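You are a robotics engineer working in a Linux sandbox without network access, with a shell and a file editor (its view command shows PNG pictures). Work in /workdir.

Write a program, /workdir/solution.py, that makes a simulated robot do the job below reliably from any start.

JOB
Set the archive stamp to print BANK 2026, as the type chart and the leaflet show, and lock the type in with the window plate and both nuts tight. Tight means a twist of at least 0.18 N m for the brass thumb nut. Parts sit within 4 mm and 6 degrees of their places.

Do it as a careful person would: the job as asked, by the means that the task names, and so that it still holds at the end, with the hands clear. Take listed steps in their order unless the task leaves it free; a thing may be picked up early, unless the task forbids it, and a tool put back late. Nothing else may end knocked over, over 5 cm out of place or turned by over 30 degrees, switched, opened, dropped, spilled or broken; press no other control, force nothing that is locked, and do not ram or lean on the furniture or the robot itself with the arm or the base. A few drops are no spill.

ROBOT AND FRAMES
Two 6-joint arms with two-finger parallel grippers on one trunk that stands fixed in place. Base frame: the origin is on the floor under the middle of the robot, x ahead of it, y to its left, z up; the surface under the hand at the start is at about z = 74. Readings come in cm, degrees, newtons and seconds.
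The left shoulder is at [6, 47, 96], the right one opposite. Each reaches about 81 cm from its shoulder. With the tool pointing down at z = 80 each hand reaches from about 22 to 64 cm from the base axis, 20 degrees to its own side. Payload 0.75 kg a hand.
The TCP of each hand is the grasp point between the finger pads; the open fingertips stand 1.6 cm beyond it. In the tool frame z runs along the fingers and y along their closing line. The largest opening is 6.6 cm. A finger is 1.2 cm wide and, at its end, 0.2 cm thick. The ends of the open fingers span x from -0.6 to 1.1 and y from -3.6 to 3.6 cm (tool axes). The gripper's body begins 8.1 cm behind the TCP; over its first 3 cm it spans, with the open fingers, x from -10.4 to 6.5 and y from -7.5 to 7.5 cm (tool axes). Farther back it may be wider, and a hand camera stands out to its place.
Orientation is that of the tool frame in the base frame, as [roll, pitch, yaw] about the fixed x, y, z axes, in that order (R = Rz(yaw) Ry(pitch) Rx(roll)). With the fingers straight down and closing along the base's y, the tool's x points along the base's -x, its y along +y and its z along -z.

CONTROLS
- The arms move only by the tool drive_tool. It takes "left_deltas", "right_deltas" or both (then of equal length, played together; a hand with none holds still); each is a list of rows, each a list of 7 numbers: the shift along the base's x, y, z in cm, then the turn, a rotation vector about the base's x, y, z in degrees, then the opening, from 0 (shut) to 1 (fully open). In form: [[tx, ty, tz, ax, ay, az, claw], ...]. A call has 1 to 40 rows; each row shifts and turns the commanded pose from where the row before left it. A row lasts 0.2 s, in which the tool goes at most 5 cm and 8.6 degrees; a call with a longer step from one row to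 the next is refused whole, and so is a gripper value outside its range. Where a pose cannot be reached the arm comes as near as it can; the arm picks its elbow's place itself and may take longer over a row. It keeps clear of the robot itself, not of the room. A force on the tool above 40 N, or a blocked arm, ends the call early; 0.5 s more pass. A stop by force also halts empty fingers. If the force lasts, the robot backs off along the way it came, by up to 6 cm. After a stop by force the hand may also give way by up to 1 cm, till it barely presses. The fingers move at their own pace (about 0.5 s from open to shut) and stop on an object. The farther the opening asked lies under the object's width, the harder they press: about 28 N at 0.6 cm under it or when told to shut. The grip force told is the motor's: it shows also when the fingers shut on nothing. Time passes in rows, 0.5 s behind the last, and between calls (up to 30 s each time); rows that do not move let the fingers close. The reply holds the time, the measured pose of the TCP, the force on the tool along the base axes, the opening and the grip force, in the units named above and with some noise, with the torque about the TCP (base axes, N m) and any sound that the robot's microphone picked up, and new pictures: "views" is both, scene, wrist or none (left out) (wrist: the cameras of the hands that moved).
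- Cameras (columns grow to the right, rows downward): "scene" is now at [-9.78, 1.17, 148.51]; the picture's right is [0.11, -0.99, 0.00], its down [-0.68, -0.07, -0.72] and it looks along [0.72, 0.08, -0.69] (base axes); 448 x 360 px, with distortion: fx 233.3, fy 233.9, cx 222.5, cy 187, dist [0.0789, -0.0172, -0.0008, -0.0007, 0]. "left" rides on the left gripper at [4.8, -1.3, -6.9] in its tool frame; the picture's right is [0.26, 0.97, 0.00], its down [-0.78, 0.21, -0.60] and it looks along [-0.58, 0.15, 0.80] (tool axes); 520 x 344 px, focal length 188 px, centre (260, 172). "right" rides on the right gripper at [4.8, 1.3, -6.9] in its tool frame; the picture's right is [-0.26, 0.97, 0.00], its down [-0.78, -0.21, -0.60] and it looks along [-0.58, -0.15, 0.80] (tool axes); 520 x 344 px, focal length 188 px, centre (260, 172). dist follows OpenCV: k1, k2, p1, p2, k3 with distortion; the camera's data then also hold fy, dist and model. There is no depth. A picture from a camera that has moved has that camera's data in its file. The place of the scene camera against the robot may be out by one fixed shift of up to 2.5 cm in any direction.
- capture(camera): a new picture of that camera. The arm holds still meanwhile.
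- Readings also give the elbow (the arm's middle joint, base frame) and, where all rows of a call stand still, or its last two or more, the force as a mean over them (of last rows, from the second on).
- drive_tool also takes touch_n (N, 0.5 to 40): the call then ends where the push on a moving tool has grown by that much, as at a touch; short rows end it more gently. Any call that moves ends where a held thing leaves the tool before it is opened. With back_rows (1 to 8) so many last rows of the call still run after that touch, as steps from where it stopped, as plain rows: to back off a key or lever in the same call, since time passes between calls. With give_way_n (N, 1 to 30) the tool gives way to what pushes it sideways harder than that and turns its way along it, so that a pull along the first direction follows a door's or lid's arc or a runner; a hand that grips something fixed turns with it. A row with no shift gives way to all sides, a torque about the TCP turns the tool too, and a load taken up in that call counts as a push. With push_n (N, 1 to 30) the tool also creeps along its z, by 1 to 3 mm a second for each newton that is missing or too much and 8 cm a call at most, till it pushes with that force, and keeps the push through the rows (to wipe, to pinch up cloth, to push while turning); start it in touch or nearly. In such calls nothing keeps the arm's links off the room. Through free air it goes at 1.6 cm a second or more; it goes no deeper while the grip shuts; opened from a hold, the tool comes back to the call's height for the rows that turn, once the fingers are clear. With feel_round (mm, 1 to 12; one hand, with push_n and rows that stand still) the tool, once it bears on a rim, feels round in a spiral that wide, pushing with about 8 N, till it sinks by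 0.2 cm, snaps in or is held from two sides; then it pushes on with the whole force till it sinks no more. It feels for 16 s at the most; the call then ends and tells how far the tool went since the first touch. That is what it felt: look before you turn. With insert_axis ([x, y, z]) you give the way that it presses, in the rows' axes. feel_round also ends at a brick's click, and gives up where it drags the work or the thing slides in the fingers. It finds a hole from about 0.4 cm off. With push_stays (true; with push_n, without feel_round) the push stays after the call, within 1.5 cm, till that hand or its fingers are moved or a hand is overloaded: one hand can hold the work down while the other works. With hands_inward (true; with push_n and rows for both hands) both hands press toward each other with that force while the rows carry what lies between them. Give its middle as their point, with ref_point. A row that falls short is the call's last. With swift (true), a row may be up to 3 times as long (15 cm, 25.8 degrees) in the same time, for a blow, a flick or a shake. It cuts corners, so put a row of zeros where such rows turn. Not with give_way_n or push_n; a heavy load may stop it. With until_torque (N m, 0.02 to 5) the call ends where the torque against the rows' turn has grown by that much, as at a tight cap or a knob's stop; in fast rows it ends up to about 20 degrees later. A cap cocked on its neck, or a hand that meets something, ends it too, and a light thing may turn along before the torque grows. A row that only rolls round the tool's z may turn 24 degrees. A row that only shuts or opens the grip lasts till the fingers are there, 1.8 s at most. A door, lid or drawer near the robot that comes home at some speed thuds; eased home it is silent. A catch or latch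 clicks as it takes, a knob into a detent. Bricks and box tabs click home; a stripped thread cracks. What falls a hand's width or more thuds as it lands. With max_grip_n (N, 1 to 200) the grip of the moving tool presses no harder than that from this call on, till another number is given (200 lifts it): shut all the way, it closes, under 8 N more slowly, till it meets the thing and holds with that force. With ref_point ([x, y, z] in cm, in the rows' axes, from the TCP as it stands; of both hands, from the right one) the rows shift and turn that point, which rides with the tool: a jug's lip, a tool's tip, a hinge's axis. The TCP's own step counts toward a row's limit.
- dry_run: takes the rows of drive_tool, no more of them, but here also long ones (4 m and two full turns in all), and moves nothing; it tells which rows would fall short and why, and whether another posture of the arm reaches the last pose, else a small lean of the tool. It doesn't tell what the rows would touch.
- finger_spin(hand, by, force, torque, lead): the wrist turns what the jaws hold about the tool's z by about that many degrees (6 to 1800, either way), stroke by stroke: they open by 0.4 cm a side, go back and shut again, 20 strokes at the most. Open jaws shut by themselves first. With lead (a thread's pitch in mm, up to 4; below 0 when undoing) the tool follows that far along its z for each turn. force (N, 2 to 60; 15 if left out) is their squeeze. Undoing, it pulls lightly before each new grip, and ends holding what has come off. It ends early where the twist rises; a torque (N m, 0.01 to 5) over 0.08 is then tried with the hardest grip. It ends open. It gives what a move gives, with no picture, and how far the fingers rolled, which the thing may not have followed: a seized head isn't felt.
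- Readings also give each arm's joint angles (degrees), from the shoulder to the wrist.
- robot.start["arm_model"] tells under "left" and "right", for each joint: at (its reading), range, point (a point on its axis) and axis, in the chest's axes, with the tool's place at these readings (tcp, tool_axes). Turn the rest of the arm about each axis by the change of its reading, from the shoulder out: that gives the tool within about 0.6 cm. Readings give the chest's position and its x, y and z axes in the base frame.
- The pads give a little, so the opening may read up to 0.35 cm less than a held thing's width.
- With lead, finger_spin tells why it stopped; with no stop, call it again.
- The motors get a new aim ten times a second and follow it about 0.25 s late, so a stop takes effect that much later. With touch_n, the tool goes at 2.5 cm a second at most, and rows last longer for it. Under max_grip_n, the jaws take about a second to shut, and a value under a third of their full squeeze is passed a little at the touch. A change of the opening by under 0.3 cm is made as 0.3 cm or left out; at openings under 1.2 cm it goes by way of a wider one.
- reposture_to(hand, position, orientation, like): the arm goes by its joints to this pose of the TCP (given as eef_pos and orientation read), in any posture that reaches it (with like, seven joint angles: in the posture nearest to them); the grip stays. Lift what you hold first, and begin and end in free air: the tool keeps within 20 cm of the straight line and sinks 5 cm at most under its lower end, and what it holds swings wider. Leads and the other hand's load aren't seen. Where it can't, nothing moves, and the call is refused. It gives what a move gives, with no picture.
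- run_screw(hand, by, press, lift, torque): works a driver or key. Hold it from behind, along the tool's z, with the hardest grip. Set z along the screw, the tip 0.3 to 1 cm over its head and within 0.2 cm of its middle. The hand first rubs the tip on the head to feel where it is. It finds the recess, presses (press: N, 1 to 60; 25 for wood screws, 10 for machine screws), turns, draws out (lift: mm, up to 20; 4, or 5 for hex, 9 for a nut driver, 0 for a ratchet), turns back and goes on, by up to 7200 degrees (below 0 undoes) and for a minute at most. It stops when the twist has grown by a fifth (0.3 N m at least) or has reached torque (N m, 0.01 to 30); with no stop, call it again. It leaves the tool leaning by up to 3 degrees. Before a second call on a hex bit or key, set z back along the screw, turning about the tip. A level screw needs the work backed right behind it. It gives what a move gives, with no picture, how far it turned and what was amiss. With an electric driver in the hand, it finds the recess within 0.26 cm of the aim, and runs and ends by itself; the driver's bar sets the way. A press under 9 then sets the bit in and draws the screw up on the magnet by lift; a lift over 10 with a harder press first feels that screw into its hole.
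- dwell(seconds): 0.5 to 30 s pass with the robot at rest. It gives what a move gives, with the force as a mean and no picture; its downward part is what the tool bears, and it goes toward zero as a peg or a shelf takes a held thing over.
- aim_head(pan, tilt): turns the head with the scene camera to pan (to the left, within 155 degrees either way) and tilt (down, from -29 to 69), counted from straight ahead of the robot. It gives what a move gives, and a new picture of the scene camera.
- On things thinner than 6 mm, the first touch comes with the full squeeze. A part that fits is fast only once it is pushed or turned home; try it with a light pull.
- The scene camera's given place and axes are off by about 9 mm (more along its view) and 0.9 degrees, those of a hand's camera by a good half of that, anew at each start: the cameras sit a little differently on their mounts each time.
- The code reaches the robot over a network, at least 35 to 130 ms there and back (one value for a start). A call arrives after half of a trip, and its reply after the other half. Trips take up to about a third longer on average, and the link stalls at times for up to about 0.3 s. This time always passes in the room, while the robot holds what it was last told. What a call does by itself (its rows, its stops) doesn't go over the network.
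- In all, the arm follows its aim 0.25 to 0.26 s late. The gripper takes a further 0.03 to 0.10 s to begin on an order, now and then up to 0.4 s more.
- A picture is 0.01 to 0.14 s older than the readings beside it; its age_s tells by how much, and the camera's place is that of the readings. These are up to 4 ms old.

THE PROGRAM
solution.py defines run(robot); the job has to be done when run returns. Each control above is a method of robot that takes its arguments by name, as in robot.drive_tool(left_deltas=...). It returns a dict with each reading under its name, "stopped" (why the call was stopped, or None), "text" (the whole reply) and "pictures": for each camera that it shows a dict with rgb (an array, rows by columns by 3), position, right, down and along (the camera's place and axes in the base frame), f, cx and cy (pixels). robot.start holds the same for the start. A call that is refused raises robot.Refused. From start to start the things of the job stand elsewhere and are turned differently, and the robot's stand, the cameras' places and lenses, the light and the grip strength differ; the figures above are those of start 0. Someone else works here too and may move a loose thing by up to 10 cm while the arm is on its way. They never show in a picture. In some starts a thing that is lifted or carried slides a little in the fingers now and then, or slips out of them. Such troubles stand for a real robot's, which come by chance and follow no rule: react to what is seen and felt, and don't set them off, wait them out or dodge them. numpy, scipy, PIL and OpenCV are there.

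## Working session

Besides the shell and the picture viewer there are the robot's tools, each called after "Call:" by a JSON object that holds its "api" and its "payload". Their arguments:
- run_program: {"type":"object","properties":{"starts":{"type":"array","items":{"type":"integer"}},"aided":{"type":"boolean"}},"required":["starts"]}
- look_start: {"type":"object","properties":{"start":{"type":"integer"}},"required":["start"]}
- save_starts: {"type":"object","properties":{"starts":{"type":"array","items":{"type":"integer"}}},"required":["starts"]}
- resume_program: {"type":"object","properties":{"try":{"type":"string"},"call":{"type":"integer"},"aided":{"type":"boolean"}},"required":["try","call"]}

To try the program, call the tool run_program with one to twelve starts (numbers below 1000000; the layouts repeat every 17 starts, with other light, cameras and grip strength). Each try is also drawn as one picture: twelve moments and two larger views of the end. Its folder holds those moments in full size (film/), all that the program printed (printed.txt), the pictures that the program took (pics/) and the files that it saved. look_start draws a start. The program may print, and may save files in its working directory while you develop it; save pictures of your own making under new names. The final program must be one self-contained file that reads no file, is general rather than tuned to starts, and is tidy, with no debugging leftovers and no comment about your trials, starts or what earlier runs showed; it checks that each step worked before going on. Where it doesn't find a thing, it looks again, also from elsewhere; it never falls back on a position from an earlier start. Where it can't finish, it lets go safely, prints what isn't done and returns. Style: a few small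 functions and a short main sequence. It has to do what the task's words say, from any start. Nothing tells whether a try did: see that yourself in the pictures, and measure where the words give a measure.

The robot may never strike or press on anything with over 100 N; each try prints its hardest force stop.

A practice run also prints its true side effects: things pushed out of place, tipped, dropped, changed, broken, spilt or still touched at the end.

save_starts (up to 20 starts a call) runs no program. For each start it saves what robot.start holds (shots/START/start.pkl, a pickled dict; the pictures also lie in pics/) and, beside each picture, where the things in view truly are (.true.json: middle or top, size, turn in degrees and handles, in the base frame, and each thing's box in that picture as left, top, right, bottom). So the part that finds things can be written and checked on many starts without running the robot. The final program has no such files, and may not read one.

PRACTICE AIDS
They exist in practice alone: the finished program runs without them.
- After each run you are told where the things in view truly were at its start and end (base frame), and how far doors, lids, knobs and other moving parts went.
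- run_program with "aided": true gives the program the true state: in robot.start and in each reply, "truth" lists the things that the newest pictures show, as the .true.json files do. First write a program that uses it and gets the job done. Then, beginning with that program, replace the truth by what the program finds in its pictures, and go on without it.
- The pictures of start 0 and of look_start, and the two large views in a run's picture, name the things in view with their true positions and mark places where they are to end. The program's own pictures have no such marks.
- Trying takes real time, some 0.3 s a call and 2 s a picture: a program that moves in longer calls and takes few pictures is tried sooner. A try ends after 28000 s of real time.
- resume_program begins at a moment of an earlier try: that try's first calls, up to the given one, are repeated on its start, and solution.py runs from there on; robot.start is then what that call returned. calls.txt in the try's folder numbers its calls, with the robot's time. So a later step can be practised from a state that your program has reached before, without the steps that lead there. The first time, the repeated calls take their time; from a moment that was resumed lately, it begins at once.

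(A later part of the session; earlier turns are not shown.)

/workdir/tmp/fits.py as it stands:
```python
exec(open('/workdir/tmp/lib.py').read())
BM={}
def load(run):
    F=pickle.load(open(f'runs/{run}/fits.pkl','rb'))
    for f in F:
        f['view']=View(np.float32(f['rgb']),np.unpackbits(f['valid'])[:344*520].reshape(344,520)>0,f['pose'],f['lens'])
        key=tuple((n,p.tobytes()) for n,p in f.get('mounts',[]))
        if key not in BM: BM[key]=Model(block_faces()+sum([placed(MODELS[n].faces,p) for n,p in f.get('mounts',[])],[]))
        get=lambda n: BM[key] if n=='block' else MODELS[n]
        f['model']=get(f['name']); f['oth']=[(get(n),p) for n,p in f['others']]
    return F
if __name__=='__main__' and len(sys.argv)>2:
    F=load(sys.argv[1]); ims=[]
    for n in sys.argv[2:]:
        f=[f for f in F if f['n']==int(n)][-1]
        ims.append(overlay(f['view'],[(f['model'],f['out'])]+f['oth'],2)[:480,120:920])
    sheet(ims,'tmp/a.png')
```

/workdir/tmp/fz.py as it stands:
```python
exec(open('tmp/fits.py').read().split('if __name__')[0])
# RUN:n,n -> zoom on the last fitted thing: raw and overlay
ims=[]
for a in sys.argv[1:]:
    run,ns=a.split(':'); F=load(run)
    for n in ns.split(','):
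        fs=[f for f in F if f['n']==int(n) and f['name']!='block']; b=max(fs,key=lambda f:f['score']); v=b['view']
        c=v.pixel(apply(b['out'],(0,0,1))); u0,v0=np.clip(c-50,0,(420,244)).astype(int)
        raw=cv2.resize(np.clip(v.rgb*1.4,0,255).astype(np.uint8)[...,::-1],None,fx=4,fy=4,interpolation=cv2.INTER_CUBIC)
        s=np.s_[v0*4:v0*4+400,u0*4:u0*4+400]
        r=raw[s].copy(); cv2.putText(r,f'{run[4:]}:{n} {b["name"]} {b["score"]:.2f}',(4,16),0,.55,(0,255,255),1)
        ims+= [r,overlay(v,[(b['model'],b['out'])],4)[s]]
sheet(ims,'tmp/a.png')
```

```bash
cd /workdir && cat src/a_geo.py src/b_models.py src/c_where.py
```

```text
import cv2
import numpy as np
from numpy.linalg import inv, norm
from scipy.spatial.transform import Rotation

TABLE_Z = 74.


class Trouble(Exception):
    """A step did not work out; the message says why."""


# ---------------------------------------------------------------- poses (4 x 4, cm and degrees)

def turn(vector):
    return Rotation.from_rotvec(vector, degrees=True).as_matrix()


def frame(place=(0, 0, 0), axes=np.eye(3)):
    pose = np.eye(4)
    pose[:3, :3], pose[:3, 3] = axes, place
    return pose


def at(x=0., y=0., z=0., yaw=0., pitch=0., roll=0.):
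    return frame((x, y, z), turn((0, 0, yaw)) @ turn((0, pitch, 0)) @ turn((roll, 0, 0)))


def apply(pose, points):
    return np.asarray(points) @ pose[:3, :3].T + pose[:3, 3]


def gap(a, b):
    """Shift and turn, along the outer axes, that lead from pose a to pose b."""
    return np.r_[b[:3, 3] - a[:3, 3], Rotation.from_matrix(b[:3, :3] @ a[:3, :3].T).as_rotvec(degrees=True)]


def is_near(a, b, x, y, z, degrees):
    return (abs(gap(a, b)) < (x, y, z, degrees, degrees, degrees)).all()


def moved(pose, step):
    return frame(pose[:3, 3] + step[:3], turn(step[3:]) @ pose[:3, :3])


def raised(pose, height):
    return at(z=height) @ pose


def heading(pose):
    return np.degrees(np.arctan2(pose[1, 0], pose[0, 0]))


def lean(pose):
    return np.degrees(np.arccos(np.clip(abs(pose[2, 2]), 0, 1)))


DOWN = at(pitch=180)


# ---------------------------------------------------------------- the shapes of the things
# Origins lie in the middle of the underside; x points to the back, y to the left.

TABLE, STEEL, WOOD, GREEN, BLACK = (98, 116, 128), (120, 118, 112), (160, 112, 60), (36, 54, 38), (35, 35, 35)
RED, WHITE, DARK, INK, BRASS = (125, 42, 34), (195, 192, 185), (62, 40, 38), (215, 170, 140), (140, 105, 35)
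SHINE = (235, 235, 235)
FLOOR, RIM, HALF_WIDTH, HALF_LENGTH = 3., 3.7, 1.55, 7.5  # the channel in the block
STUD_Y, STUD_TOP, PLATE_SEAT, PLATE_THICKNESS, REST_HEIGHT = 11.3, 5.1, 3.77, .4, 1.3
WIDTH = dict(B=1.8, A=1.9, N=1.9, K=1.8, X=1.9, spacer=1., **dict.fromkeys('0256', 1.6))
STROKES = {  # the mirrored faces of the type, as pairs of y and x in tenths of a millimetre
    'B': [[-45, 4, 16, 4, 37, 23, 38, 48, 14, 59, -47, 59, -47, -54, 16, -54, 41, -47, 48, -22, 35, -3, 11, 5]],
    'A': [[53, -60, 9, 63, -8, 63, -52, -59], [30, -20, -32, -20]],
    'N': [[45, 66, 48, -58, 33, -56, -36, 63, -52, 67, -48, -57]],
    'K': [[-43, 60, -44, -55], [40, 60, -30, -7], [-3, 6, 45, -56]],
    'X': [[47, 68, -52, -64], [-48, 71, 53, -66]],
    '0': [[-2, 72, 23, 64, 35, 31, 35, -25, 21, -56, -2, -63, -25, -56, -39, -25, -40, 30, -29, 62, -4, 72]],
    '2': [[-38, 44, -28, 61, -1, 68, 28, 61, 37, 38, 24, 10, -37, -47, -45, -63, 43, -61]],
    '5': [[35, 66, -35, 66, -39, 2, 4, 16, 32, 8, 42, -27, 32, -55, -7, -65, -43, -44]],
    '6': [[36, 53, 4, 71, -26, 57, -40, 18, -39, -29, -23, -56, 2, -64, 30, -56, 41, -25, 30, 7, 3, 14, -29, -2]]}


class Model:
    """Flat faces, each given as its corners and its colour."""

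    def __init__(self, faces):
        self.faces, self.points = faces, np.concatenate([corners for corners, _ in faces])
        self.starts = np.cumsum([0] + [len(corners) for corners, _ in faces])
        self.colours = np.float32([colour for _, colour in faces])
        normals = np.array([np.cross(corners, np.roll(corners, -1, 0)).sum(0) for corners, _ in faces])
        self.normals = normals / norm(normals, axis=1, keepdims=True)


def rect(xs, ys, z):
    """xs and ys are pairs of limits, or half sizes."""
    (x0, x1), (y0, y1) = ((-v, v) if np.isscalar(v) else sorted(v) for v in (xs, ys))
    return np.array([[x0, y0, z], [x1, y0, z], [x1, y1, z], [x0, y1, z]], float)


def ring(radius, z, y=0., corners=12):
    angles = np.arange(corners) * 2 * np.pi / corners
    return np.c_[radius * np.cos(angles), y + radius * np.sin(angles), np.full(corners, z)]


def prism(low, high, colour, shade=.7):
    side = np.multiply(colour, shade)
    walls = [(np.array([low[i - 1], low[i], high[i], high[i - 1]]), side) for i in range(len(low))]
    return [(high, colour), (low[::-1], side)] + walls


def box(xs, ys, z0, z1, colour, shade=.7):
    return prism(rect(xs, ys, z0), rect(xs, ys, z1), colour, shade)


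def front(x, y, z0, z1):
    return np.array([[x, y, z0], [x, -y, z0], [x, -y, z1], [x, y, z1]])


def placed(faces, pose):
    return [(apply(pose, corners), colour) for corners, colour in faces]


def window(outer, inner, z0, z1):
    """A steel frame. The bevels that face the front shine."""
    faces = [(rect((x, x + .06), y, z1 + .002), SHINE) for x, y in (inner, (-outer[0], outer[1]))]
    for s in (-1, 1):
        faces += box((s * inner[0], s * outer[0]), inner[1], z0, z1, STEEL)
        faces += box(outer[0], (s * inner[1], s * outer[1]), z0, z1, STEEL)
    return faces


def block_faces():
    faces = box(2.5, 13.1, 0, FLOOR - .2, WOOD)[2:] + prism(rect(2.5, 13.1, FLOOR - .2), rect(2.3, 12.9, FLOOR), WOOD, 1)
    faces += window((2.15, 12.8), (HALF_WIDTH, HALF_LENGTH), FLOOR, RIM)
    faces += box((-2.51, -2.15), 7.4, FLOOR - .2, FLOOR + .01, (170, 170, 165)) + [(front(-2.51, 3.4, 1, 2.3), STEEL)]
    for s in (-1, 1):
        rings = [ring(r, z, s * STUD_Y, 10) for r, z in ((.3, RIM), (.3, 4.1), (.3, 4.95), (.2, STUD_TOP))]
        for low, high, shade in zip(rings, rings[1:], (.7, 1.2, 1.1)):
            faces += prism(low, high, STEEL, shade)
        faces += box(3.83, (s * 13.15, s * 14.5), 0, 1.14, GREEN) + box(1.25, (s * 14.5, s * 16.66), 0, .2, GREEN)
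        faces += [(ring(.5, .52, s * 15.66), STEEL)]
        for xs in ((2.55, 3.83), (-2.55, -3.83)):
            faces += box(xs, (s * 9.98, s * 13.15), 0, 1.14, GREEN)
    return faces


def glyph_picture(name):
    strokes = [np.int32(stroke).reshape(-1, 2) + 100 for stroke in STROKES[name]]
    return cv2.polylines(np.zeros((200, 200), np.uint8), strokes, False, 1, 22)


def glyph(name, z):
    """The outline of a glyph, holes included, as one polygon."""
    loops = [cv2.approxPolyDP(c, 1.5, True)[:, 0] for c in cv2.findContours(glyph_picture(name), cv2.RETR_LIST, 1)[0]]
    y, x = (np.concatenate([np.r_[loop, loop[:1], loops[0][:1]] for loop in loops]).T - 100) / 100
    return np.c_[x, y, np.full(len(x), z)]


def type_faces(name):
    half = WIDTH.get(name, 1.75) / 2
    if name == 'spacer':
        faces = box(1.5, half, 0, .73, (104, 106, 106), .55) + box(1.1, half, .73, 2, (140, 142, 141), .53)
    else:
        faces = box(1.5, half, 0, .73, RED, .5) + box(1.1, half, .73, 2.6, RED, .62)
        faces += [(rect((-1.49, -1.1), half - .04, .735), WHITE), (front(-1.105, half - .04, 2.05, 2.39), WHITE)]
        faces += [(rect(1.035, half - .065, 2.602), DARK)]
        faces += [(glyph(name, 2.604), INK) if name in STROKES else (rect(.75, half - .35, 2.604), (135, 100, 85))]
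    return placed(faces, frame((0, 0, .036), np.eye(3) * .972))  # rounded edges make it look a little smaller


def plate_faces():
    holes = [(ring(.37, PLATE_THICKNESS + .002, y), (50, 55, 60)) for y in (-STUD_Y, STUD_Y)]
    return window((2.3, 12.8), (1.14, 7.54), 0, PLATE_THICKNESS) + holes


def rest_faces():
    return box(3, 11, 0, .3, WOOD) + [face for y in (-9, 9) for face in box(3, (y - .37, y + .37), .3, 1.29, WOOD)]


def nut_faces():
    faces = prism(ring(1.27, .15, 0, 20), ring(1.27, 1.07, 0, 20), BRASS, .6) + prism(ring(.8, 1.07), ring(.77, 1.1), BRASS)
    return faces + [(ring(.35, 1.102), (35, 30, 15))]


def finger_faces(width):
    """The ends of both fingers, in the tool frame."""
    base = np.array([[-1.16, 0, -3], [2, 0, -3], [1.79, 1.71, -3], [-.95, 1.71, -3]]) + (0, width / 2 + .1, 0)
    tip = np.array([[-.28, 0, 1.6], [.75, 0, 1.6], [.72, .2, 1.6], [-.25, .2, 1.6]]) + (0, width / 2 + .1, 0)
    return prism(base, tip, BLACK, 1) + prism(base[::-1] * (1, -1, 1), tip[::-1] * (1, -1, 1), BLACK, 1)


def finger_hulls(width):
    """Convex sets of points that enclose the whole fingers, in the tool frame."""
    parts = ([(.75, .22, 1.6), (-.28, .22, 1.6), (-2.2, 3.1, -7.5), (2, 1.7, -3), (2, 3.1, -7.5)],
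             [(1.7, 1.5, -2.2), (.1, 1.7, -3), (-.9, 3.4, -7.5), (2.6, 3.4, -7.5), (2.6, 2.3, -4.2), (2.35, 1.9, -3.2)])
    return [(np.r_[part, np.multiply(part, (1, 0, 1))] + (0, width / 2 + .09, 0)) * (1, s, 1)
            for part in parts for s in (-1, 1)]


MODELS = {name: Model(type_faces(name)) for name in (*WIDTH, 'type')}
MODELS.update(block=Model(block_faces()), plate=Model(plate_faces()), rest=Model(rest_faces()), nut=Model(nut_faces()))


# ---------------------------------------------------------------- finding the things on the table

MIDDLE = np.array([45, 10, TABLE_Z + 1.5])  # of the part of the table that the hands can reach
LOOSE = (1.5, 1.5, .4, 2, 2, 15)  # how far a thing's guessed pose may be off


class Thing:
    def __init__(self, name, pose, score=0.):
        self.name, self.pose, self.score, self.model = name, pose, score, MODELS[name]

    @property
    def body(self):
        return self.model, self.pose

    @property
    def points(self):
        return apply(self.pose, self.model.points)

    def span(self, grip):
        """How wide the thing is between the fingers of a tool at that pose in its frame."""
        if self.name in WIDTH:
            return 2.2 if abs(grip[0, 1]) > .7 else WIDTH[self.name]
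        return 2.6 if self.name == 'nut' else 4.6

    def distance(self, places):
        """From places on the table to the thing's outline."""
        local = apply(inv(self.pose), places)[..., :2]
        return norm(np.maximum(abs(local) - abs(self.model.points[:, :2]).max(0), 0), axis=-1)

    def blocks(self, points, margin=.3):
        """Whether a point lies within the outline of what stands higher than it."""
        local, own = apply(inv(self.pose), points)[:, None], self.model.points
        beyond = (own[:, 2:] > local[..., 2:] - margin) & (abs(own[:, :2]) > abs(local[..., :2]) - margin)
        return beyond.any(1).all(1).any()


def mosaic(views):
    """One view of the table from far above; each place comes from the camera that stood most nearly over it."""
    total, weights = 0, 1e-6
    for view in views:
        top = view.overhead(MIDDLE, 55, 4)
        weight = (top.valid * blur(np.float32(top.valid), 2) ** 8 / norm(top.rays(), axis=2) ** 10)[..., None]
        total, weights = total + top.rgb * weight, weights + weight
    return View(np.float32(total / weights), weights[..., 0] > 1e-4, at(*MIDDLE + (0, 0, 1000), roll=180), (4000, 220, 220))


def spots(top):
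    """Small patches in the mosaic that are less blue than the table round them: their places, and the likely kind."""
    red, green, blue = np.where(top.valid[..., None], top.rgb, np.float32(TABLE)).transpose(2, 0, 1)
    warmth = (red - blue) / (red + blue + 20)
    ground = cv2.morphologyEx(warmth, cv2.MORPH_OPEN, np.ones((23, 23)))
    peaks, places = blur(warmth - ground, 2.5), apply(top.pose, top.rays() * 1000)
    for v, u in zip(*np.nonzero((peaks == grow(peaks, 13)) & (peaks > .03) & (ground < -.07) & (places[..., 0] < 76))):
        r, g, b = cv2.getRectSubPix(top.rgb, (7, 7), (int(u), int(v))).mean((0, 1))
        yield places[v, u], 'spacer' if peaks[v, u] < .17 else 'nut' if g - b > .4 * (r - b) else 'type'


def read_face(view, pose):
    """The glyph that best matches the face of a type, and how well."""
    x, y = np.mgrid[-1.1:1.11:.1, -.9:.91:.1]
    face = view.sample(apply(pose, np.dstack([x, y, np.full_like(x, 2.6)])))[0][..., 1]
    signs = {name: blur(np.float32(glyph_picture(name)), 8)[10:191:10, 30:171:10] for name in STROKES}
    return max((cv2.matchTemplate(face, sign, cv2.TM_CCOEFF_NORMED).max(), name) for name, sign in signs.items())


def recognise(view, kind, place, others=()):
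    """The type, spacer or nut that best explains the view near a place."""
    yaws = {'type': range(0, 360, 15), 'spacer': range(-90, 90, 15), 'nut': [0]}[kind]
    found = []
    for _, pose in search(view, [(MODELS[kind], at())], [at(*place[:2], TABLE_Z, yaw) for yaw in yaws], 1.5, 7)[:3]:
        _, pose = fit(view, MODELS[kind], pose, LOOSE, others, steps=(1,))
        legible, name = read_face(view, pose) if kind == 'type' else (1, kind)
        score, pose = fit(view, MODELS[name], pose, LOOSE, others, steps=(1,), recolour=False)
        found.append(Thing(name, pose, score * legible * view.shows(apply(pose, MODELS[name].points)) ** .5))
    return max(found, key=lambda thing: thing.score)


def rest_under(plate):
    return MODELS['rest'], raised(plate, -REST_HEIGHT)


def find_plate(view, guess):
    """The pose of the plate on its rest. Its long rails match anywhere along their length, so try them all along."""
    def match(pose, steps):
        return fit(view, MODELS['plate'], pose, (1, 1, .3, 1, 1, 6), [rest_under(pose)], steps)

    _, rails = match(guess, (8, 4, 2))
    return best(match(rails @ at(y=y), (4, 2)) for y in range(-8, 9))[1]


def find_things(views):
    top, things = mosaic(views), []
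    for name, parts in (('block', [(MODELS['block'], at())]), ('plate', [(MODELS['plate'], at(z=REST_HEIGHT)), (MODELS['rest'], at())])):
        score, pose = search(top, parts, [at(*MIDDLE[:2], TABLE_Z, yaw) for yaw in range(-90, 90, 3)], 35, 3)[0]
        things.append(Thing(name, pose @ parts[0][1], score))
        top.valid &= things[-1].distance(apply(top.pose, top.rays() * 1000)) > (0 if name == 'block' else 1.5)
    for place, kind in spots(top):
        hull = apply(at(*place[:2], TABLE_Z), np.r_[ring(2, 0), ring(1.5, 2.6)])
        nearest = sorted(views, key=lambda view: norm(view.pose[:3, 3] - place) / (view.shows(hull) ** 3 + .01))
        things.append(max((recognise(view, kind, place) for view in nearest[:2]), key=lambda thing: thing.score))
    return things
```

```bash
cd /workdir && cat src/c_vision.py; cat tmp/lg.sh; cat dev/r1.py dev/r2.py dev/log.py; cat mk.sh res.sh
```

```text
# ---------------------------------------------------------------- seeing: draw a model, compare it with the picture

CHANNELS = np.float32([[.2, .2, .2], [1, 0, -1], [.5, -1, .5]]).T  # brightness and two colour differences


def blur(image, sigma):
    return cv2.GaussianBlur(image, (0, 0), sigma)


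def grow(image, size):
    return cv2.dilate(image.astype(np.float32), np.ones((size, size)))


def in_front(corners, near=1.5):
    """The part of a polygon that lies before the lens."""
    kept = []
    for a, b in zip(np.roll(corners, 1, 0), corners):
        if (a[2] < near) != (b[2] < near):
            kept.append(a + (b - a) * (near - a[2]) / (b[2] - a[2]))
        if b[2] >= near:
            kept.append(b)
    return np.reshape(kept, (-1, 3))


def inside(corners, width, height):
    """Mask of the pixels whose middles lie in a polygon."""
    following, rows = np.roll(corners, 1, 0), np.arange(height)[:, None]
    row, edge = np.nonzero((corners[:, 1] <= rows) != (following[:, 1] <= rows))
    a, b = corners[edge], following[edge]
    column = a[:, 0] + (row - a[:, 1]) * (b[:, 0] - a[:, 0]) / (b[:, 1] - a[:, 1])
    cuts = np.sort(row * width + np.clip(np.ceil(column), 0, width).astype(int))
    return np.repeat(np.arange(len(cuts) + 1) % 2 == 1, np.diff(np.r_[0, cuts, width * height])).reshape(height, width)


class View:
    """A picture, the mask of its usable pixels, and the pose and lens (f, cx, cy) of its camera."""

    def __init__(self, rgb, valid, pose, lens):
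        self.rgb, self.valid, self.pose, self.lens = rgb, valid, pose, np.array(lens)
        self.size = np.array(valid.shape[::-1])

    def pixel(self, points):
        local = apply(inv(self.pose), points)
        return local[..., :2] / np.maximum(local[..., 2:], .5) * self.lens[0] + self.lens[1:]

    def ray(self, u, v):
        f, cx, cy = self.lens
        return np.stack([(u - cx) / f, (v - cy) / f, np.ones_like(u)], -1)

    def rays(self):
        return self.ray(*np.indices(self.valid.shape)[::-1])

    def sample(self, points):
        """The colours at a grid of points, and which of them are usable."""
        pixels = np.float32(self.pixel(points))
        rgb, valid = (cv2.remap(np.float32(a), pixels, None, cv2.INTER_LINEAR) for a in (self.rgb, self.valid))
        return rgb, valid > .99

    def shows(self, points):
        """The share of the points that fall on usable pixels."""
        return self.sample(points[None])[1].mean()

    def crop(self, points, step):
        """The surroundings of the points, shrunk by the factor step."""
        pixels = self.pixel(points)
        low = np.clip(pixels.min(0) - 7 * step, 0, self.size - 4 * step).astype(int)
        size = np.maximum((np.minimum(pixels.max(0) + 7 * step, self.size) - low) // step, 4).astype(int)
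        part = np.s_[low[1]:low[1] + size[1] * step, low[0]:low[0] + size[0] * step]
        rgb, valid = (cv2.resize(np.float32(a[part]), size, interpolation=cv2.INTER_AREA) for a in (self.rgb, self.valid))
        return View(rgb, valid > .99, self.pose, (self.lens + np.r_[0, .5 - low]) / step - (0, .5, .5))

    def overhead(self, middle, half, scale):
        """The square round a point, as if the camera looked straight down; scale is in pixels per cm."""
        pose, side = frame(self.pose[:3, 3], turn((180, 0, 0))), 2 * int(half * scale) + 1
        x, y, depth = apply(inv(pose), middle) * scale
        top = View(None, np.zeros((side, side)), pose, (depth, side // 2 - x, side // 2 - y))
        top.rgb, top.valid = self.sample(apply(pose, top.rays() * depth / scale))
        return top

    def draw(self, bodies, zoom):
        """For each pixel of the zoomed picture, the number of the face there (0: none) and its inverse depth."""
        size, (f, cx, cy) = self.size * zoom, (self.lens + (0, .5, .5)) * zoom - (0, .5, .5)
        faces, nearness = np.zeros(size[::-1], np.int32), np.zeros(size[::-1], np.float32)
        across, down = np.float32((np.arange(size[0]) - cx) / f), np.float32((np.arange(size[1]) - cy) / f)
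        number = 1
        for model, pose in bodies:
            local = inv(self.pose) @ pose
            points, normals = apply(local, model.points), model.normals @ local[:3, :3].T
            offsets = (normals * points[model.starts[:-1]]).sum(1)
            for i in np.flatnonzero(offsets < -.02):
                corners = points[model.starts[i]:model.starts[i + 1]]
                corners = corners if corners[:, 2].min() > 1.5 else in_front(corners)
                if len(corners) < 3:
                    continue
                pixels = corners[:, :2] / corners[:, 2:] * f + (cx, cy)
                (u0, v0), (u1, v1) = np.clip([pixels.min(0), pixels.max(0) + 2], 0, size).astype(int)
                if u0 < u1 and v0 < v1:
                    a, b, c = np.float32(normals[i] / offsets[i])
                    near = np.minimum(a * across[u0:u1] + (b * down[v0:v1, None] + c), np.float32(1 / corners[:, 2].min()))
                    hit = inside(pixels - (u0, v0), u1 - u0, v1 - v0) & (near > nearness[v0:v1, u0:u1])
                    np.copyto(nearness[v0:v1, u0:u1], near, where=hit)
                    faces[v0:v1, u0:u1][hit] = number + i
            number += len(offsets)
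        return faces, nearness

    def paint(self, faces, colours):
        return blur(cv2.resize(colours[faces], self.size, interpolation=cv2.INTER_AREA), .7)

    def detail(self, rgb):
        """Edges and fine marks, without the slow changes of light and shadow."""
        weight = np.float32(self.valid)
        fine, coarse = (blur(rgb * weight[..., None], s) / (blur(weight, s)[..., None] + 1e-3) for s in (.7, 2.5))
        return (fine - coarse) @ CHANNELS * weight[..., None]


def palette(bodies):
    return np.concatenate([np.float32([TABLE])] + [model.colours for model, _ in bodies])


def compare(view, bodies, colours, recolour):
    """How well the first body matches the view, and the normal equations for a step of its pose."""
    model, pose = bodies[0]
    faces, nearness = view.draw(bodies, 3)
    middles, nearness = faces[1::3, 1::3], nearness[1::3, 1::3]
    if recolour:
        miss, numbers = (view.rgb - view.paint(faces, colours))[view.valid], middles[view.valid]
        sums = np.stack([np.bincount(numbers, channel, len(colours)) for channel in miss.T], 1)
        colours += (sums + 3 * (palette(bodies) - colours)) / (np.bincount(numbers, minlength=len(colours)) + 3)[:, None]
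    drawn, seen = view.detail(view.paint(faces, colours)), view.detail(view.rgb)
    own = (middles > 0) & (middles <= len(model.colours))
    near, blocked = grow(nearness * own, 5), grow(nearness * ~own, 7)
    across, down = (cv2.Scharr(drawn, -1, *order, scale=1 / 32) for order in ((1, 0), (0, 1)))
    used = (blocked < near * 1.02) & (grow(~view.valid, 3) == 0) & ((across ** 2 + down ** 2 + drawn ** 2).sum(2) > 1)
    allowed = 20 + (.5 if recolour else 3) * blur((drawn ** 2).sum(2), 1.5)
    weight = 1 / (1 + blur(((seen - drawn) ** 2).sum(2), 1) / allowed)[used] / 400
    across, down, near, seen, drawn = across[used], down[used], near[used], seen[used], drawn[used]
    rays, local = view.ray(*np.nonzero(used)[::-1]), inv(view.pose) @ pose
    shifts = np.stack([-across, -down, across * rays[:, :1] + down * rays[:, 1:2]], 2) @ local[:3, :3]
    shifts *= view.lens[0] * near[:, None, None]
    turns = np.radians(np.cross(apply(inv(local), rays / near[:, None])[:, None], shifts))
    slopes = np.concatenate([shifts, turns], 2).reshape(-1, 6)
    weighted = slopes.T * np.repeat(weight, 3)
    score = (seen * drawn).sum() / np.sqrt(((seen ** 2).sum() + 500) * ((drawn ** 2).sum() + 500))
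    return score, weighted @ slopes, weighted @ (seen - drawn).ravel()


def fit(view, model, guess, slack, others=(), steps=(2, 1), start=None, recolour=True):
    """The score and pose of the best match near the guess; slack is how far that may be off, in the model's axes."""
    pose, prior = guess if start is None else start, np.diag(np.power(slack, -2.))
    for step in steps:
        part, colours = view.crop(apply(pose, model.points), step), palette([(model, pose), *others])
        for count in range(8):
            score, curvature, slope = compare(part, [(model, pose), *others], colours, recolour and step <= 2)
            change = np.linalg.solve(curvature + prior, slope + prior @ gap(np.eye(4), inv(pose) @ guess))
            pose = pose @ moved(np.eye(4), change)
            if count and change @ curvature @ change < .3:
                break
    return score, pose


def best(matches):
    return max(matches, key=lambda match: match[0])


def search(view, parts, guesses, reach, scale):
    """Slide each guess over the table to its best match. Returns the scores and poses, the best first."""
    points = np.concatenate([apply(guesses[0] @ offset, model.points) for model, offset in parts])
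    middle = (points.min(0) + points.max(0)) / 2
    half = norm(points - middle, axis=1).max() + 4 / scale
    stamp, area = view.overhead(middle, half, scale), view.overhead(middle, half + reach, scale)
    stamp.valid[:], seen, found = True, area.detail(area.rgb), []
    for guess in guesses:
        bodies = [(model, guess @ offset) for model, offset in parts]
        faces = stamp.draw(bodies, 2)[0]
        drawn = stamp.detail(stamp.paint(faces, palette(bodies)))
        energy = cv2.matchTemplate((seen ** 2).sum(2), grow(faces[::2, ::2] > 0, 5), cv2.TM_CCORR)
        scores = cv2.matchTemplate(seen, drawn, cv2.TM_CCORR) / np.sqrt((energy + .1 * (drawn ** 2).sum()) * (drawn ** 2).sum())
        _, score, _, place = cv2.minMaxLoc(scores)
        x, y = (np.array(place) - len(scores) // 2) / scale
        found.append((score, at(x, -y) @ guess))
    return sorted(found, key=lambda match: -match[0])


def hand_view(picture, pose):
    """The view of a hand's camera, with the colours scaled so that the table has its usual one."""
    rgb = np.float32(picture['rgb'])
    table = np.median(rgb[(rgb[..., 2] > 1.1 * rgb[..., 0]) & (rgb[..., 2] > 50)], 0)
    lens = picture['f'], picture['cx'] - .5, picture['cy'] - .5
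    return View(rgb * np.float32(TABLE / table), np.ones(rgb.shape[:2], bool), pose, lens)


def told_camera(picture):
    axes = Rotation.from_matrix(np.c_[picture['right'], picture['down'], picture['along']])
    return frame(picture['position'], axes.as_matrix())


def true_mount(picture, told_mount, width):
    """Where a camera sits on its tool, judged by where it shows the fingertips."""
    view = hand_view(picture, told_mount)
    light = view.rgb.max(2, keepdims=True)
    dark = np.percentile(light, 25)
    view.rgb = np.float32(BLACK + np.clip((light - dark - 8) / (100 - dark), 0, 1) * np.subtract(TABLE, BLACK))
    pixels, fingers = np.indices(view.valid.shape)[::-1].transpose(1, 2, 0), at(.06, .07, .21)
    for steps, radius in (((8, 4), 90), ((4, 2), 65), ((2, 1), 55)):
        tips = view.pixel(apply(fingers, [(0, -width / 2, 1.6), (0, width / 2, 1.6)]))
        view.valid = norm(pixels[:, :, None] - tips, axis=3).min(2) < radius
        _, fingers = fit(view, Model(finger_faces(width)), fingers, (.6, .6, .6, .1, .1, .1), steps=steps, recolour=False)
    return inv(fingers) @ view.pose
#!/bin/bash
# lg.sh RUN from to : compact log
awk -F'[][]' -v a=$2 -v b=$3 '$2>=a && $2<=b' /workdir/runs/$1/dev.txt | grep -v "fit block\|FORCE\|recognise spacer 0.[0-3]" | sed 's/ sag.*//; s/; the commanded pose.*//; s/  */ /g' | cut -c1-${4:-140}
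_attempt=attempt
NAMES=['0',*'123456789','p','n','m','N','M']; DONE=[0]
def attempt(bench,step,*a):
    r=_attempt(bench,step,*a)
    if r:
        if step is Bench.survey: log(' '.join('%s:%.2f'%(t.name,t.score) for t in bench.loose))
        checkpoint(bench,NAMES[DONE[0]]); DONE[0]+=1
    return r
_run=run
def run(robot):
    try: _run(Spy(robot))
    except Exception: builtins.print(traceback.format_exc())
    finish()
NAMES=['0',*'123456789','p','n','m','N','M']
def run(robot):
    robot=Spy(robot)
    try:
        bench=restore(robot,BLOB)
        for a in bench.arms: a.note(robot.start)
        steps=[*((set_type,name) for name in ROW),(set_plate,)]+[(set_nut,bench.right,-1),(set_nut,bench.left,1)]*2
        for k in range(NAMES.index(TAG),len(steps)):
            if not attempt(bench,*steps[k]): builtins.print('GAVE UP'); break
            checkpoint(bench,NAMES[k+1])
        clear_hands(bench)
    except Exception: builtins.print(traceback.format_exc())
    finish()


# ======== DEV ========
import pickle, time, os, builtins, traceback
np.set_printoptions(precision=2,suppress=True,linewidth=250,formatter={'float':'{:.2f}'.format})
exec(open('/workdir/dev/show.py').read()) if False else None
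LOG=open('dev.txt','w'); FITS=[]; NPIC=[0]; CALLS=[0]; TRUTH={}; QUIET=[0]
def log(*a): builtins.print(f'[{CALLS[0]}]',*a,file=LOG,flush=True)
LOUD=('Trouble','Not done','The stamp','cpu')
def print(*a):
    log(*a)
    if str(a[0]).startswith(LOUD): builtins.print(f'[{CALLS[0]}]',*a)
class Spy:
    def __init__(s,r): s._r=r; s.start=r.start; s.Refused=r.Refused
    def __getattr__(s,n):
        f=getattr(s._r,n)
        def g(**k):
            r=f(**k); CALLS[0]+=1
            for sd in ('left','right'):
                if sd+'_ft_force' in r and norm(r[sd+'_ft_force'])>24: log('   FORCE',sd,np.array(r[sd+'_ft_force']),n)
            if r.get('truth'): TRUTH['now']=r['truth']
            if n=='capture': TRUTH['cap']=r.get('truth')
            if r.get('stopped') or 'sound' in r['text']: log(n,'STOPPED',r.get('stopped'),r['text'].split('head pan')[-1][18:300].replace('\n',' | '))
            return r
        return g
def wrap(cls,name,after):
    f=getattr(cls,name)
    def g(s,*a,**k):
        r=f(s,*a,**k); after(s,r,*a,**k); return r
    setattr(cls,name,g)
wrap(Arm,'glide',lambda s,r,*g,**k: log(' ',s.side[0],'to',g[-1][:3,3],'off',-gap(s.pose,g[-1]),'w',s.width,'sag',s.sag,'fr',s.friction))
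wrap(Arm,'align',lambda s,r,*a: log('   error',s.side[0],s.error))
wrap(Arm,'grip',lambda s,r,o: log('   grip',o,s.width))
wrap(Arm,'roll',lambda s,r,to,*a,**k: log('   roll',to,k,'->',r,'%.1f'%s.twist,'Tz',s.reply[s.side+'_torque'][2],'w',s.width,s.pose[:3,3]))
def _looked(s,v):
    t=TRUTH.get('cap')
    if t: log('   truth nuts',[(x['centre'],x['yaw'],x['tilt']) for x in t if x['name'].startswith('brass') and x['centre'][2]>76])
    NPIC[0]+=1; v.n=CALLS[0]
wrap(Arm,'look',_looked)
MOUNTS=[]
wrap(Bench,'mount',lambda s,r,n,p: MOUNTS.append((n,p)))
def mname(o): return ([n for n,m in MODELS.items() if m is o]+['block'])[0]
_fit=fit
def fit(view,model,guess,slack,others=(),*a,**k):
    score,pose=_fit(view,model,guess,slack,others,*a,**k)
    name=[mname(model)]
    if name and hasattr(view,'n') and not QUIET[0]:
        log('   fit',name[0],'%.2f'%score,gap(at(),inv(guess)@pose))
        FITS.append(dict(n=view.n,name=name[0],rgb=np.uint8(np.clip(view.rgb,0,255)),valid=np.packbits(view.valid),pose=view.pose,lens=view.lens,guess=guess,slack=slack,out=pose,score=score,args=(a,k),
                         others=[(mname(o),p) for o,p in others],mounts=list(MOUNTS)))
    return score,pose
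_recognise=recognise
def recognise(*a,**k):
    QUIET[0]+=1; t=_recognise(*a,**k); QUIET[0]-=1
    log('   recognise',t.name,'%.2f'%t.score,t.pose[:3,3],'%.0f'%heading(t.pose)); return t
_find_plate=find_plate
def find_plate(v,g):
    QUIET[0]+=1; p=_find_plate(v,g); QUIET[0]-=1
    log('   find_plate',gap(at(),inv(g)@p)); return p
_find_things=find_things
def find_things(views):
    pickle.dump([(np.uint8(np.clip(v.rgb,0,255)),v.valid,v.pose,v.lens) for v in views],open(f'survey{CALLS[0]}.pkl','wb'))
    return _find_things(views)
def checkpoint(bench,tag):
    arms={a.side:{k:v for k,v in vars(a).items() if k not in ('robot','load','reply')} for a in (bench.left,bench.right)}
    pack=lambda L:[(t.name,t.pose,t.score) for t in L]
    pickle.dump(dict(arms=arms,load={a.side:pack([a.load] if a.load else []) for a in (bench.left,bench.right)},block=pack([bench.block]),mounted=MOUNTS,loose=pack(bench.loose),calls=CALLS[0],surveys=bench.surveys),open(f'state_{tag}.pkl','wb'))
    log('CHECKPOINT',tag)
def restore(robot,blob):
    d=pickle.loads(blob); b=Bench.__new__(Bench); un=lambda L:[Thing(*t) for t in L]
    for side,v in d['arms'].items():
        a=Arm.__new__(Arm); vars(a).update(v); a.robot=robot; a.load=(un(d['load'][side])+[None])[0]; setattr(b,side,a)
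    b.arms=b.left,b.right; b.block=un(d['block'])[0]; b.mounted=[]; [b.mount(*m) for m in d['mounted']]; b.loose=un(d['loose']); b.surveys=d['surveys']; b.released=None; CALLS[0]=d['calls']
    return b
def finish():
    pickle.dump(FITS,open('fits.pkl','wb')); print('cpu %.0f s, pictures'%time.process_time(),NPIC[0])
#!/bin/bash
# mk.sh [dev main]: build solution.py
cd /workdir
if [ -z "$1" ]; then cat src/*.py > solution.py; else cat src/*.py dev/log.py "$@" > solution.py; fi
python -m py_compile solution.py
#!/bin/bash
# res.sh RUN TAG main.py : build a solution that resumes from a checkpoint
cd /workdir
python - "$1" "$2" <<'PY'
import sys,base64,pickle
b=open(f'runs/{sys.argv[1]}/state_{sys.argv[2]}.pkl','rb').read()
open('dev/blob.py','w').write(f"import base64\nBLOB=base64.b64decode({base64.b64encode(b)!r})\nTAG={sys.argv[2]!r}\n")
print('resume at call',pickle.loads(b)['calls'])
PY
./mk.sh dev/blob.py $3
```

```bash
cd /workdir && python tmp/fz.py 057_start101:524,579,589,608,616,629,676,499; tmp/lg.sh 057_start101 505 700 170
```

```text
[505] r to [57.99 -10.20 82.97] off [-0.19 -0.03 -0.62 -0.12 0.57 -0.32] w 4.14
[506] recognise nut 0.84 [60.57 -10.06 74.25] -9
[506] fit nut 0.87 [0.00 -0.01 0.25 0.83 0.54 -2.46]
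[506] error r [0.76 -1.60 -0.35 -1.96 2.93 5.18]
[507] r to [59.47 -11.01 79.21] off [-0.10 -0.07 -0.33 -0.41 0.32 -0.12] w 4.14
[508] fit nut 0.86 [0.01 -0.12 0.11 -0.10 0.67 -1.72]
[508] error r [0.70 -1.59 -0.48 -2.03 2.25 5.17]
[509] r to [60.36 -10.35 75.92] off [0.01 -0.05 0.07 -0.04 0.14 -0.19] w 4.14
[510] grip 0 2.49
[511] r to [60.39 -10.38 79.42] off [-0.19 -0.12 -0.82 -0.66 0.49 0.13] w 2.49
[512] r to [32.83 0.82 77.42] off [0.08 0.25 0.40 0.45 -0.39 -0.10] w 2.46
[513] fit nut 0.89 [0.03 0.23 -0.12 0.31 0.06 0.00]
[514] r to [32.65 0.69 75.54] off [0.04 0.07 0.29 0.37 -0.05 0.44] w 2.46
[515] r to [32.65 0.69 75.04] off [0.14 0.26 0.79 1.05 -0.22 0.28] w 2.46
[517] grip 4.26 4.26
[518] r to [31.83 -0.05 79.52] off [0.04 0.05 0.15 0.41 0.13 0.24] w 4.26
[519] r to [31.99 -47.00 91.00] off [-0.08 -0.03 0.47 0.37 -1.24 0.16] w 4.26
[520] l to [33.23 1.33 83.45] off [-0.29 0.41 -1.12 1.26 0.61 -0.17] w 4.23
[521] l to [33.23 1.33 83.45] off [-0.09 -0.02 -0.44 0.21 0.24 -0.16] w 4.23
[522] recognise nut 0.93 [32.52 0.92 73.90] 1
[522] fit nut 0.94 [0.01 -0.01 -0.11 0.08 0.28 0.52]
[522] error l [-0.12 -0.54 -0.34 1.32 1.32 -0.07]
[523] l to [32.60 0.84 79.45] off [-0.11 0.14 -0.13 0.08 0.02 0.34] w 4.23
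[524] fit nut 0.93 [0.05 0.02 -0.02 0.17 -0.05 0.87]
[524] error l [-0.12 -0.53 -0.32 1.16 1.36 -0.08]
[525] l to [32.64 0.86 75.95] off [-0.08 0.08 -0.12 0.26 0.28 0.24] w 4.23
[526] grip 0 2.44
[527] drive_tool STOPPED stopped in row 4 (left hand): the held thing left the tool
[528] Trouble: stopped in row 4 (left hand): the held thing left the tool
[529] grip 1.4 1.4
[530] l to [32.55 1.00 82.91] off [0.17 -0.12 -0.49 -0.21 -0.22 0.00] w 1.4
[531] grip 5.66 5.66
[532] l to [31.99 47.00 91.00] off [0.28 -0.12 0.65 -0.25 -1.44 -0.12] w 1.4
[533] r to [24.00 -6.00 86.50] off [-0.17 -0.16 -0.78 -0.33 0.46 -0.01] w 5.66
[535] r to [33.00 -6.00 86.50] off [-0.24 0.01 -0.23 -0.44 0.46 -0.10] w 5.66
[537] r to [42.00 -6.00 86.50] off [0.06 -0.17 -0.14 -0.24 0.16 -0.09] w 5.66
[539] r to [50.05 -6.91 86.58] off [0.05 -0.13 0.01 -0.29 0.10 0.20] w 5.66
[541] r to [56.91 -8.44 86.37] off [-0.14 0.18 -0.08 0.15 0.14 -0.00] w 5.66
[543] r to [60.00 -25.00 86.50] off [0.12 0.11 -0.04 -0.45 -0.35 -0.38] w 5.66
[545] r to [51.00 -25.00 86.50] off [0.03 -0.11 -0.08 0.27 -0.24 0.12] w 5.66
[547] r to [42.00 -25.00 86.50] off [0.12 -0.04 0.34 0.37 -0.34 0.12] w 5.66
[549] r to [33.00 -25.00 86.50] off [0.07 0.08 0.18 0.37 -0.04 0.11] w 5.66
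[551] r to [24.00 -25.00 86.50] off [0.00 0.12 0.03 0.47 -0.33 0.22] w 5.66
[553] r to [31.99 -47.00 91.00] off [-0.38 -0.13 -0.22 -0.34 0.75 -0.22] w 5.66
[554] l to [24.00 38.00 86.50] off [0.14 0.08 0.06 0.17 -0.15 0.51] w 1.4
[556] l to [33.00 38.00 86.50] off [-0.30 -0.02 -0.45 0.16 0.86 -0.07] w 1.4
[558] l to [42.00 38.00 86.50] off [0.01 0.04 -0.11 -0.05 0.26 -0.18] w 1.4
[560] l to [51.00 38.00 86.50] off [-0.00 0.00 -0.32 0.26 0.16 0.01] w 1.4
[562] l to [60.00 38.00 86.50] off [-0.00 -0.03 -0.06 0.16 -0.05 0.31] w 1.4
[564] l to [58.32 16.04 86.61] off [-0.12 0.19 -0.15 0.21 0.31 -0.33] w 1.4
[566] l to [51.00 15.00 86.50] off [0.20 -0.14 0.05 -0.35 -0.24 -0.19] w 1.4
[568] l to [42.00 15.00 86.50] off [0.14 -0.17 0.32 -0.15 -0.34 -0.10] w 1.4
[570] l to [33.00 15.00 86.50] off [-0.03 -0.02 0.30 -0.04 -0.15 0.21] w 1.4
[572] l to [24.00 15.00 86.50] off [0.04 0.06 0.15 -0.44 -0.25 0.20] w 1.4
[573] recognise 5 0.83 [42.81 35.95 74.04] 7
[573] recognise 5 0.83 [41.85 35.45 73.87] 5
[573] recognise nut 0.87 [29.77 2.49 73.82] -4
[573] recognise nut 0.90 [30.09 2.69 73.48] 5
[573] recognise spacer 0.40 [42.97 -2.01 73.83] -87
[573] recognise X 0.79 [49.41 -17.99 73.83] -5
[573] recognise X 0.83 [49.68 -17.36 74.01] -5
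[573] recognise spacer 0.41 [17.45 -25.16 73.87] -88
[574] l to [44.65 20.49 84.10] off [-0.12 -0.00 -0.45 0.09 0.51 -0.03] w 1.4
[575] error l [-0.10 -0.52 -0.24 1.22 1.72 0.00]
[575] brass 1.127145
[576] l to [30.19 2.70 83.45] off [-0.12 -0.05 -0.13 0.25 0.14 0.03] w 4.2
[577] recognise nut 0.92 [29.43 2.38 73.92] -2
[577] fit nut 0.93 [0.04 0.01 -0.11 -0.20 0.92 -0.55]
[577] error l [-0.25 -0.55 -0.12 1.38 0.79 0.01]
[578] l to [29.57 2.40 79.45] off [-0.01 0.05 -0.15 0.13 0.19 0.06] w 4.2
[579] fit nut 0.91 [0.05 0.07 0.06 -0.41 1.37 0.15]
[579] error l [-0.38 -0.58 -0.18 1.73 -0.59 0.03]
[580] l to [29.62 2.46 75.95] off [0.01 0.16 0.08 -0.20 -0.24 -0.12] w 4.2
[581] l to [29.62 2.46 75.95] off [-0.01 0.16 -0.22 0.28 -0.00 -0.12] w 4.2
[582] l to [29.62 2.46 75.95] off [-0.01 -0.07 0.03 0.06 0.18 -0.01] w 4.2
[583] grip 0 2.44
[584] l to [29.66 2.35 79.57] off [-0.08 0.08 -0.12 0.28 0.23 -0.10] w 2.44
[586] l to [44.76 20.41 84.07] off [0.14 -0.03 0.23 -0.27 -0.28 0.04] w 2.44
[587] error l [-0.10 -0.49 -0.27 1.15 1.63 0.13]
[587] fit nut 0.77 [0.03 0.00 0.07 0.01 0.64 0.01]
[588] l to [44.71 20.45 81.69] off [0.08 0.01 0.05 0.03 0.15 0.18] w 2.44
[589] error l [-0.17 -0.50 -0.16 0.94 1.71 0.04]
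[589] fit nut 0.68 [0.00 -0.00 0.01 0.00 -1.09 0.01]
[590] l to [44.72 20.46 81.09] off [-0.00 0.01 0.00 -0.04 -0.00 0.04] w 2.44
[594] roll 110.21977879680612 {'until_torque': 0.15} -> False 109.8 Tz -0.02 w 2.44 [44.82 20.90 80.85]
[596] thread [-0.18 0.11 -0.25] rise 1.28 [0.11 0.00 1.99] [0.09 -0.00 1.99]
[597] roll -59.78022120319388 {} -> False -59.5 Tz -0.05 w 2.44 [45.54 20.40 82.36]
[598] l to [45.54 20.40 84.36] off [-0.19 0.12 0.07 -0.08 -0.05 0.40] w 2.44
[599] l to [33.11 1.00 77.49] off [-0.08 -0.03 -0.17 0.08 0.19 -0.05] w 2.44
[600] fit nut 0.72 [0.15 0.04 0.03 -0.03 0.38 -0.01]
[601] l to [32.95 0.96 75.46] off [0.26 -0.00 0.50 -0.25 -0.33 0.03] w 2.44
[603] grip 4.24 4.23
[604] l to [33.31 1.02 79.92] off [-0.07 0.12 -0.09 0.21 0.20 0.20] w 4.23
[605] l to [33.47 1.03 83.45] off [0.07 -0.07 0.05 -0.26 -0.39 -0.01] w 4.23
[606] recognise nut 0.93 [32.99 0.83 73.98] 1
[606] fit nut 0.93 [0.04 0.00 -0.05 -0.07 0.90 0.40]
[606] error l [-0.32 -0.51 -0.10 1.02 0.81 0.04]
[607] l to [33.13 0.84 79.45] off [-0.03 0.03 -0.05 0.22 0.01 0.11] w 4.23
[608] fit nut 0.91 [0.02 0.04 0.05 -0.05 1.27 0.38]
[608] error l [-0.44 -0.52 -0.15 1.10 -0.46 0.06]
[609] l to [33.15 0.87 75.95] off [-0.00 0.01 -0.02 -0.10 -0.16 0.03] w 4.23
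[610] grip 0 2.44
[611] l to [33.16 0.90 79.40] off [0.04 0.04 -0.16 0.20 0.20 -0.10] w 2.44
[613] l to [44.74 20.42 83.90] off [0.02 0.09 0.30 -0.07 -0.30 -0.56] w 2.44
[614] error l [-0.06 -0.48 -0.20 1.08 1.79 0.10]
[614] fit nut 0.78 [-0.00 -0.00 0.02 0.02 0.06 -0.01]
[615] l to [44.75 20.42 81.58] off [-0.01 -0.13 -0.11 0.08 0.13 0.04] w 2.44
[616] error l [-0.11 -0.50 -0.15 1.07 1.82 0.01]
[616] fit nut 0.69 [0.00 0.00 0.00 -0.01 -0.88 0.03]
[617] l to [44.75 20.42 80.97] off [-0.03 0.02 -0.02 0.05 0.06 0.08] w 2.44
[621] roll 109.89383658343372 {'until_torque': 0.15} -> False 110.1 Tz -0.04 w 2.44 [44.59 20.58 80.21]
[623] thread [0.01 0.13 -0.44] rise 0.27 [0.13 0.01 1.87] [0.11 -0.00 1.87]
[625] roll 165 {'until_torque': 0.15} -> False 164.5 Tz 0.01 w 2.44 [44.76 20.50 80.50]
[627] grip 3.8 3.84
[628] roll -165 {} -> False -164.4 Tz 0.02 w 3.84 [44.87 20.44 80.65]
[629] fit nut 0.10 [0.15 -0.08 0.00 -0.01 0.07 0.00]
[629] Trouble: the nut is not on its stud.
[630] grip 5.24 5.24
[631] l to [44.89 20.45 84.66] off [0.13 -0.09 0.05 -0.24 -0.34 0.00] w 5.24
[632] grip 6.6 6.58
[633] l to [31.99 47.00 91.00] off [0.17 -0.04 0.61 -0.03 -1.08 0.08] w 5.24
[634] r to [27.00 -3.00 88.00] off [-0.05 -0.02 -0.17 0.06 0.05 -0.19] w 6.58
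[636] r to [36.00 -3.00 88.00] off [-0.24 0.07 -0.02 -0.04 0.15 -0.29] w 6.58
[638] r to [44.53 -3.56 88.05] off [-0.19 -0.09 -0.19 -0.23 0.39 0.10] w 6.58
[640] r to [51.35 -5.54 87.90] off [0.06 -0.04 -0.51 -0.68 0.42 0.27] w 6.58
[642] r to [58.45 -6.64 87.42] off [0.07 -0.03 0.52 0.07 -0.23 0.15] w 6.58
[644] r to [60.99 -22.92 88.11] off [-0.06 0.00 0.12 -0.04 -0.18 -0.31] w 6.58
[646] r to [54.00 -22.00 88.00] off [0.28 0.06 -0.12 -0.03 -0.24 0.02] w 6.58
[648] r to [45.00 -22.00 88.00] off [0.12 -0.03 0.32 0.26 -0.24 -0.08] w 6.58
[650] r to [36.00 -22.00 88.00] off [0.05 0.03 0.37 0.57 -0.23 0.22] w 6.58
[652] r to [27.00 -22.00 88.00] off [0.00 0.06 -0.04 0.47 -0.14 0.02] w 6.58
[654] r to [31.99 -47.00 91.00] off [-0.17 -0.07 0.02 -0.53 0.16 0.11] w 6.58
[655] l to [27.00 41.00 88.00] off [0.06 0.27 0.11 -0.04 -0.38 -0.11] w 5.24
[657] l to [36.00 41.00 88.00] off [-0.21 -0.28 -0.52 0.07 1.12 0.22] w 5.24
[659] l to [45.00 41.00 88.00] off [-0.07 -0.00 -0.22 0.17 0.32 0.10] w 5.24
[661] l to [54.00 41.00 88.00] off [-0.02 -0.02 -0.19 -0.03 0.02 -0.00] w 5.24
[663] l to [63.00 41.00 88.00] off [-0.16 0.02 -0.06 -0.13 0.12 0.10] w 5.24
[665] l to [60.39 19.38 88.06] off [0.03 -0.15 0.06 0.26 0.11 0.02] w 5.24
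[667] l to [54.00 18.00 88.00] off [0.09 0.07 -0.46 0.16 0.12 -0.10] w 5.24
[669] l to [45.00 18.00 88.00] off [0.03 -0.11 0.20 0.07 -0.28 -0.01] w 5.24
[671] l to [36.00 18.00 88.00] off [0.08 -0.10 0.45 -0.43 -0.38 -0.01] w 5.24
[673] l to [27.00 18.00 88.00] off [0.12 0.05 0.22 -0.33 -0.28 -0.01] w 5.24
[674] recognise 5 0.78 [42.82 35.93 74.17] 6
[674] recognise 5 0.81 [41.87 35.42 74.09] 6
[674] recognise spacer 0.40 [48.90 20.83 74.04] -88
[674] recognise X 0.83 [49.62 -17.38 74.12] -5
[674] recognise X 0.84 [49.20 -17.16 73.79] -5
[675] l to [44.65 20.49 84.10] off [-0.17 0.08 -0.47 0.19 0.73 -0.04] w 5.24
[676] error l [-0.12 -0.57 -0.30 1.49 1.64 0.01]
[676] brass 3.8625383
[676] fit nut 0.83 [0.07 0.03 -0.45 0.02 0.06 -0.00]
[677] l to [44.65 20.49 80.37] off [0.00 -0.10 0.11 0.22 -0.03 -0.05] w 3.84
[678] grip 3.8 3.84
[679] roll -45 {} -> False -44.6 Tz 0.01 w 3.84 [44.64 20.50 80.24]
[680] fit nut 0.63 [0.23 -0.02 -0.00 -0.03 0.11 -0.00]
[680] error l [-0.36 -0.55 -0.30 1.49 1.64 0.01]
[685] grip 0 2.44
[685] nut 0.63 [0.23 -0.02 -0.00] [0.11 -0.02 0.11] 2.44
[686] roll -40 {} -> False -40.4 Tz 0.06 w 2.44 [44.51 20.47 79.95]
[687] roll -35 {} -> False -35.6 Tz 0.04 w 2.44 [44.51 20.47 79.94]
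[688] roll -30 {} -> False -30.9 Tz 0.09 w 2.44 [44.51 20.48 79.95]
[689] roll -25 {} -> False -25.3 Tz 0.07 w 2.44 [44.52 20.49 79.95]
[690] roll -20 {} -> False -21.0 Tz 0.09 w 2.44 [44.52 20.49 79.95]
[691] roll -15 {} -> False -15.8 Tz 0.02 w 2.44 [44.51 20.49 79.96]
[692] roll -10 {} -> False -10.3 Tz 0.02 w 2.44 [44.51 20.50 79.96]
[693] roll -5 {} -> False -5.6 Tz -0.01 w 2.44 [44.52 20.51 79.97]
[694] roll 0 {} -> False -0.6 Tz 0.07 w 2.44 [44.53 20.51 79.97]
[695] roll 5 {} -> False 4.6 Tz 0.01 w 2.44 [44.52 20.51 79.97]
[695] wring [0.06 0.04 0.10 0.07 0.10 0.02 0.02 -0.01 0.07 0.01] 24.1
[696] grip 3.8 3.84
[697] roll -165 {} -> False -164.6 Tz 0.02 w 3.84 [44.61 20.49 80.03]
[698] fit nut 0.65 [0.11 0.08 -0.00 -0.04 -0.03 0.00]
[698] error l [-0.46 -0.63 -0.29 1.49 1.64 0.01]
[699] grip 0 2.49
[699] nut 0.65 [0.11 0.08 -0.00] [0.10 0.09 0.03] 2.49
[700] roll 165 {'until_torque': 0.13} -> False 164.7 Tz 0.07 w 2.49 [44.52 20.39 80.13]
[700] stroke False 165 0.00
```

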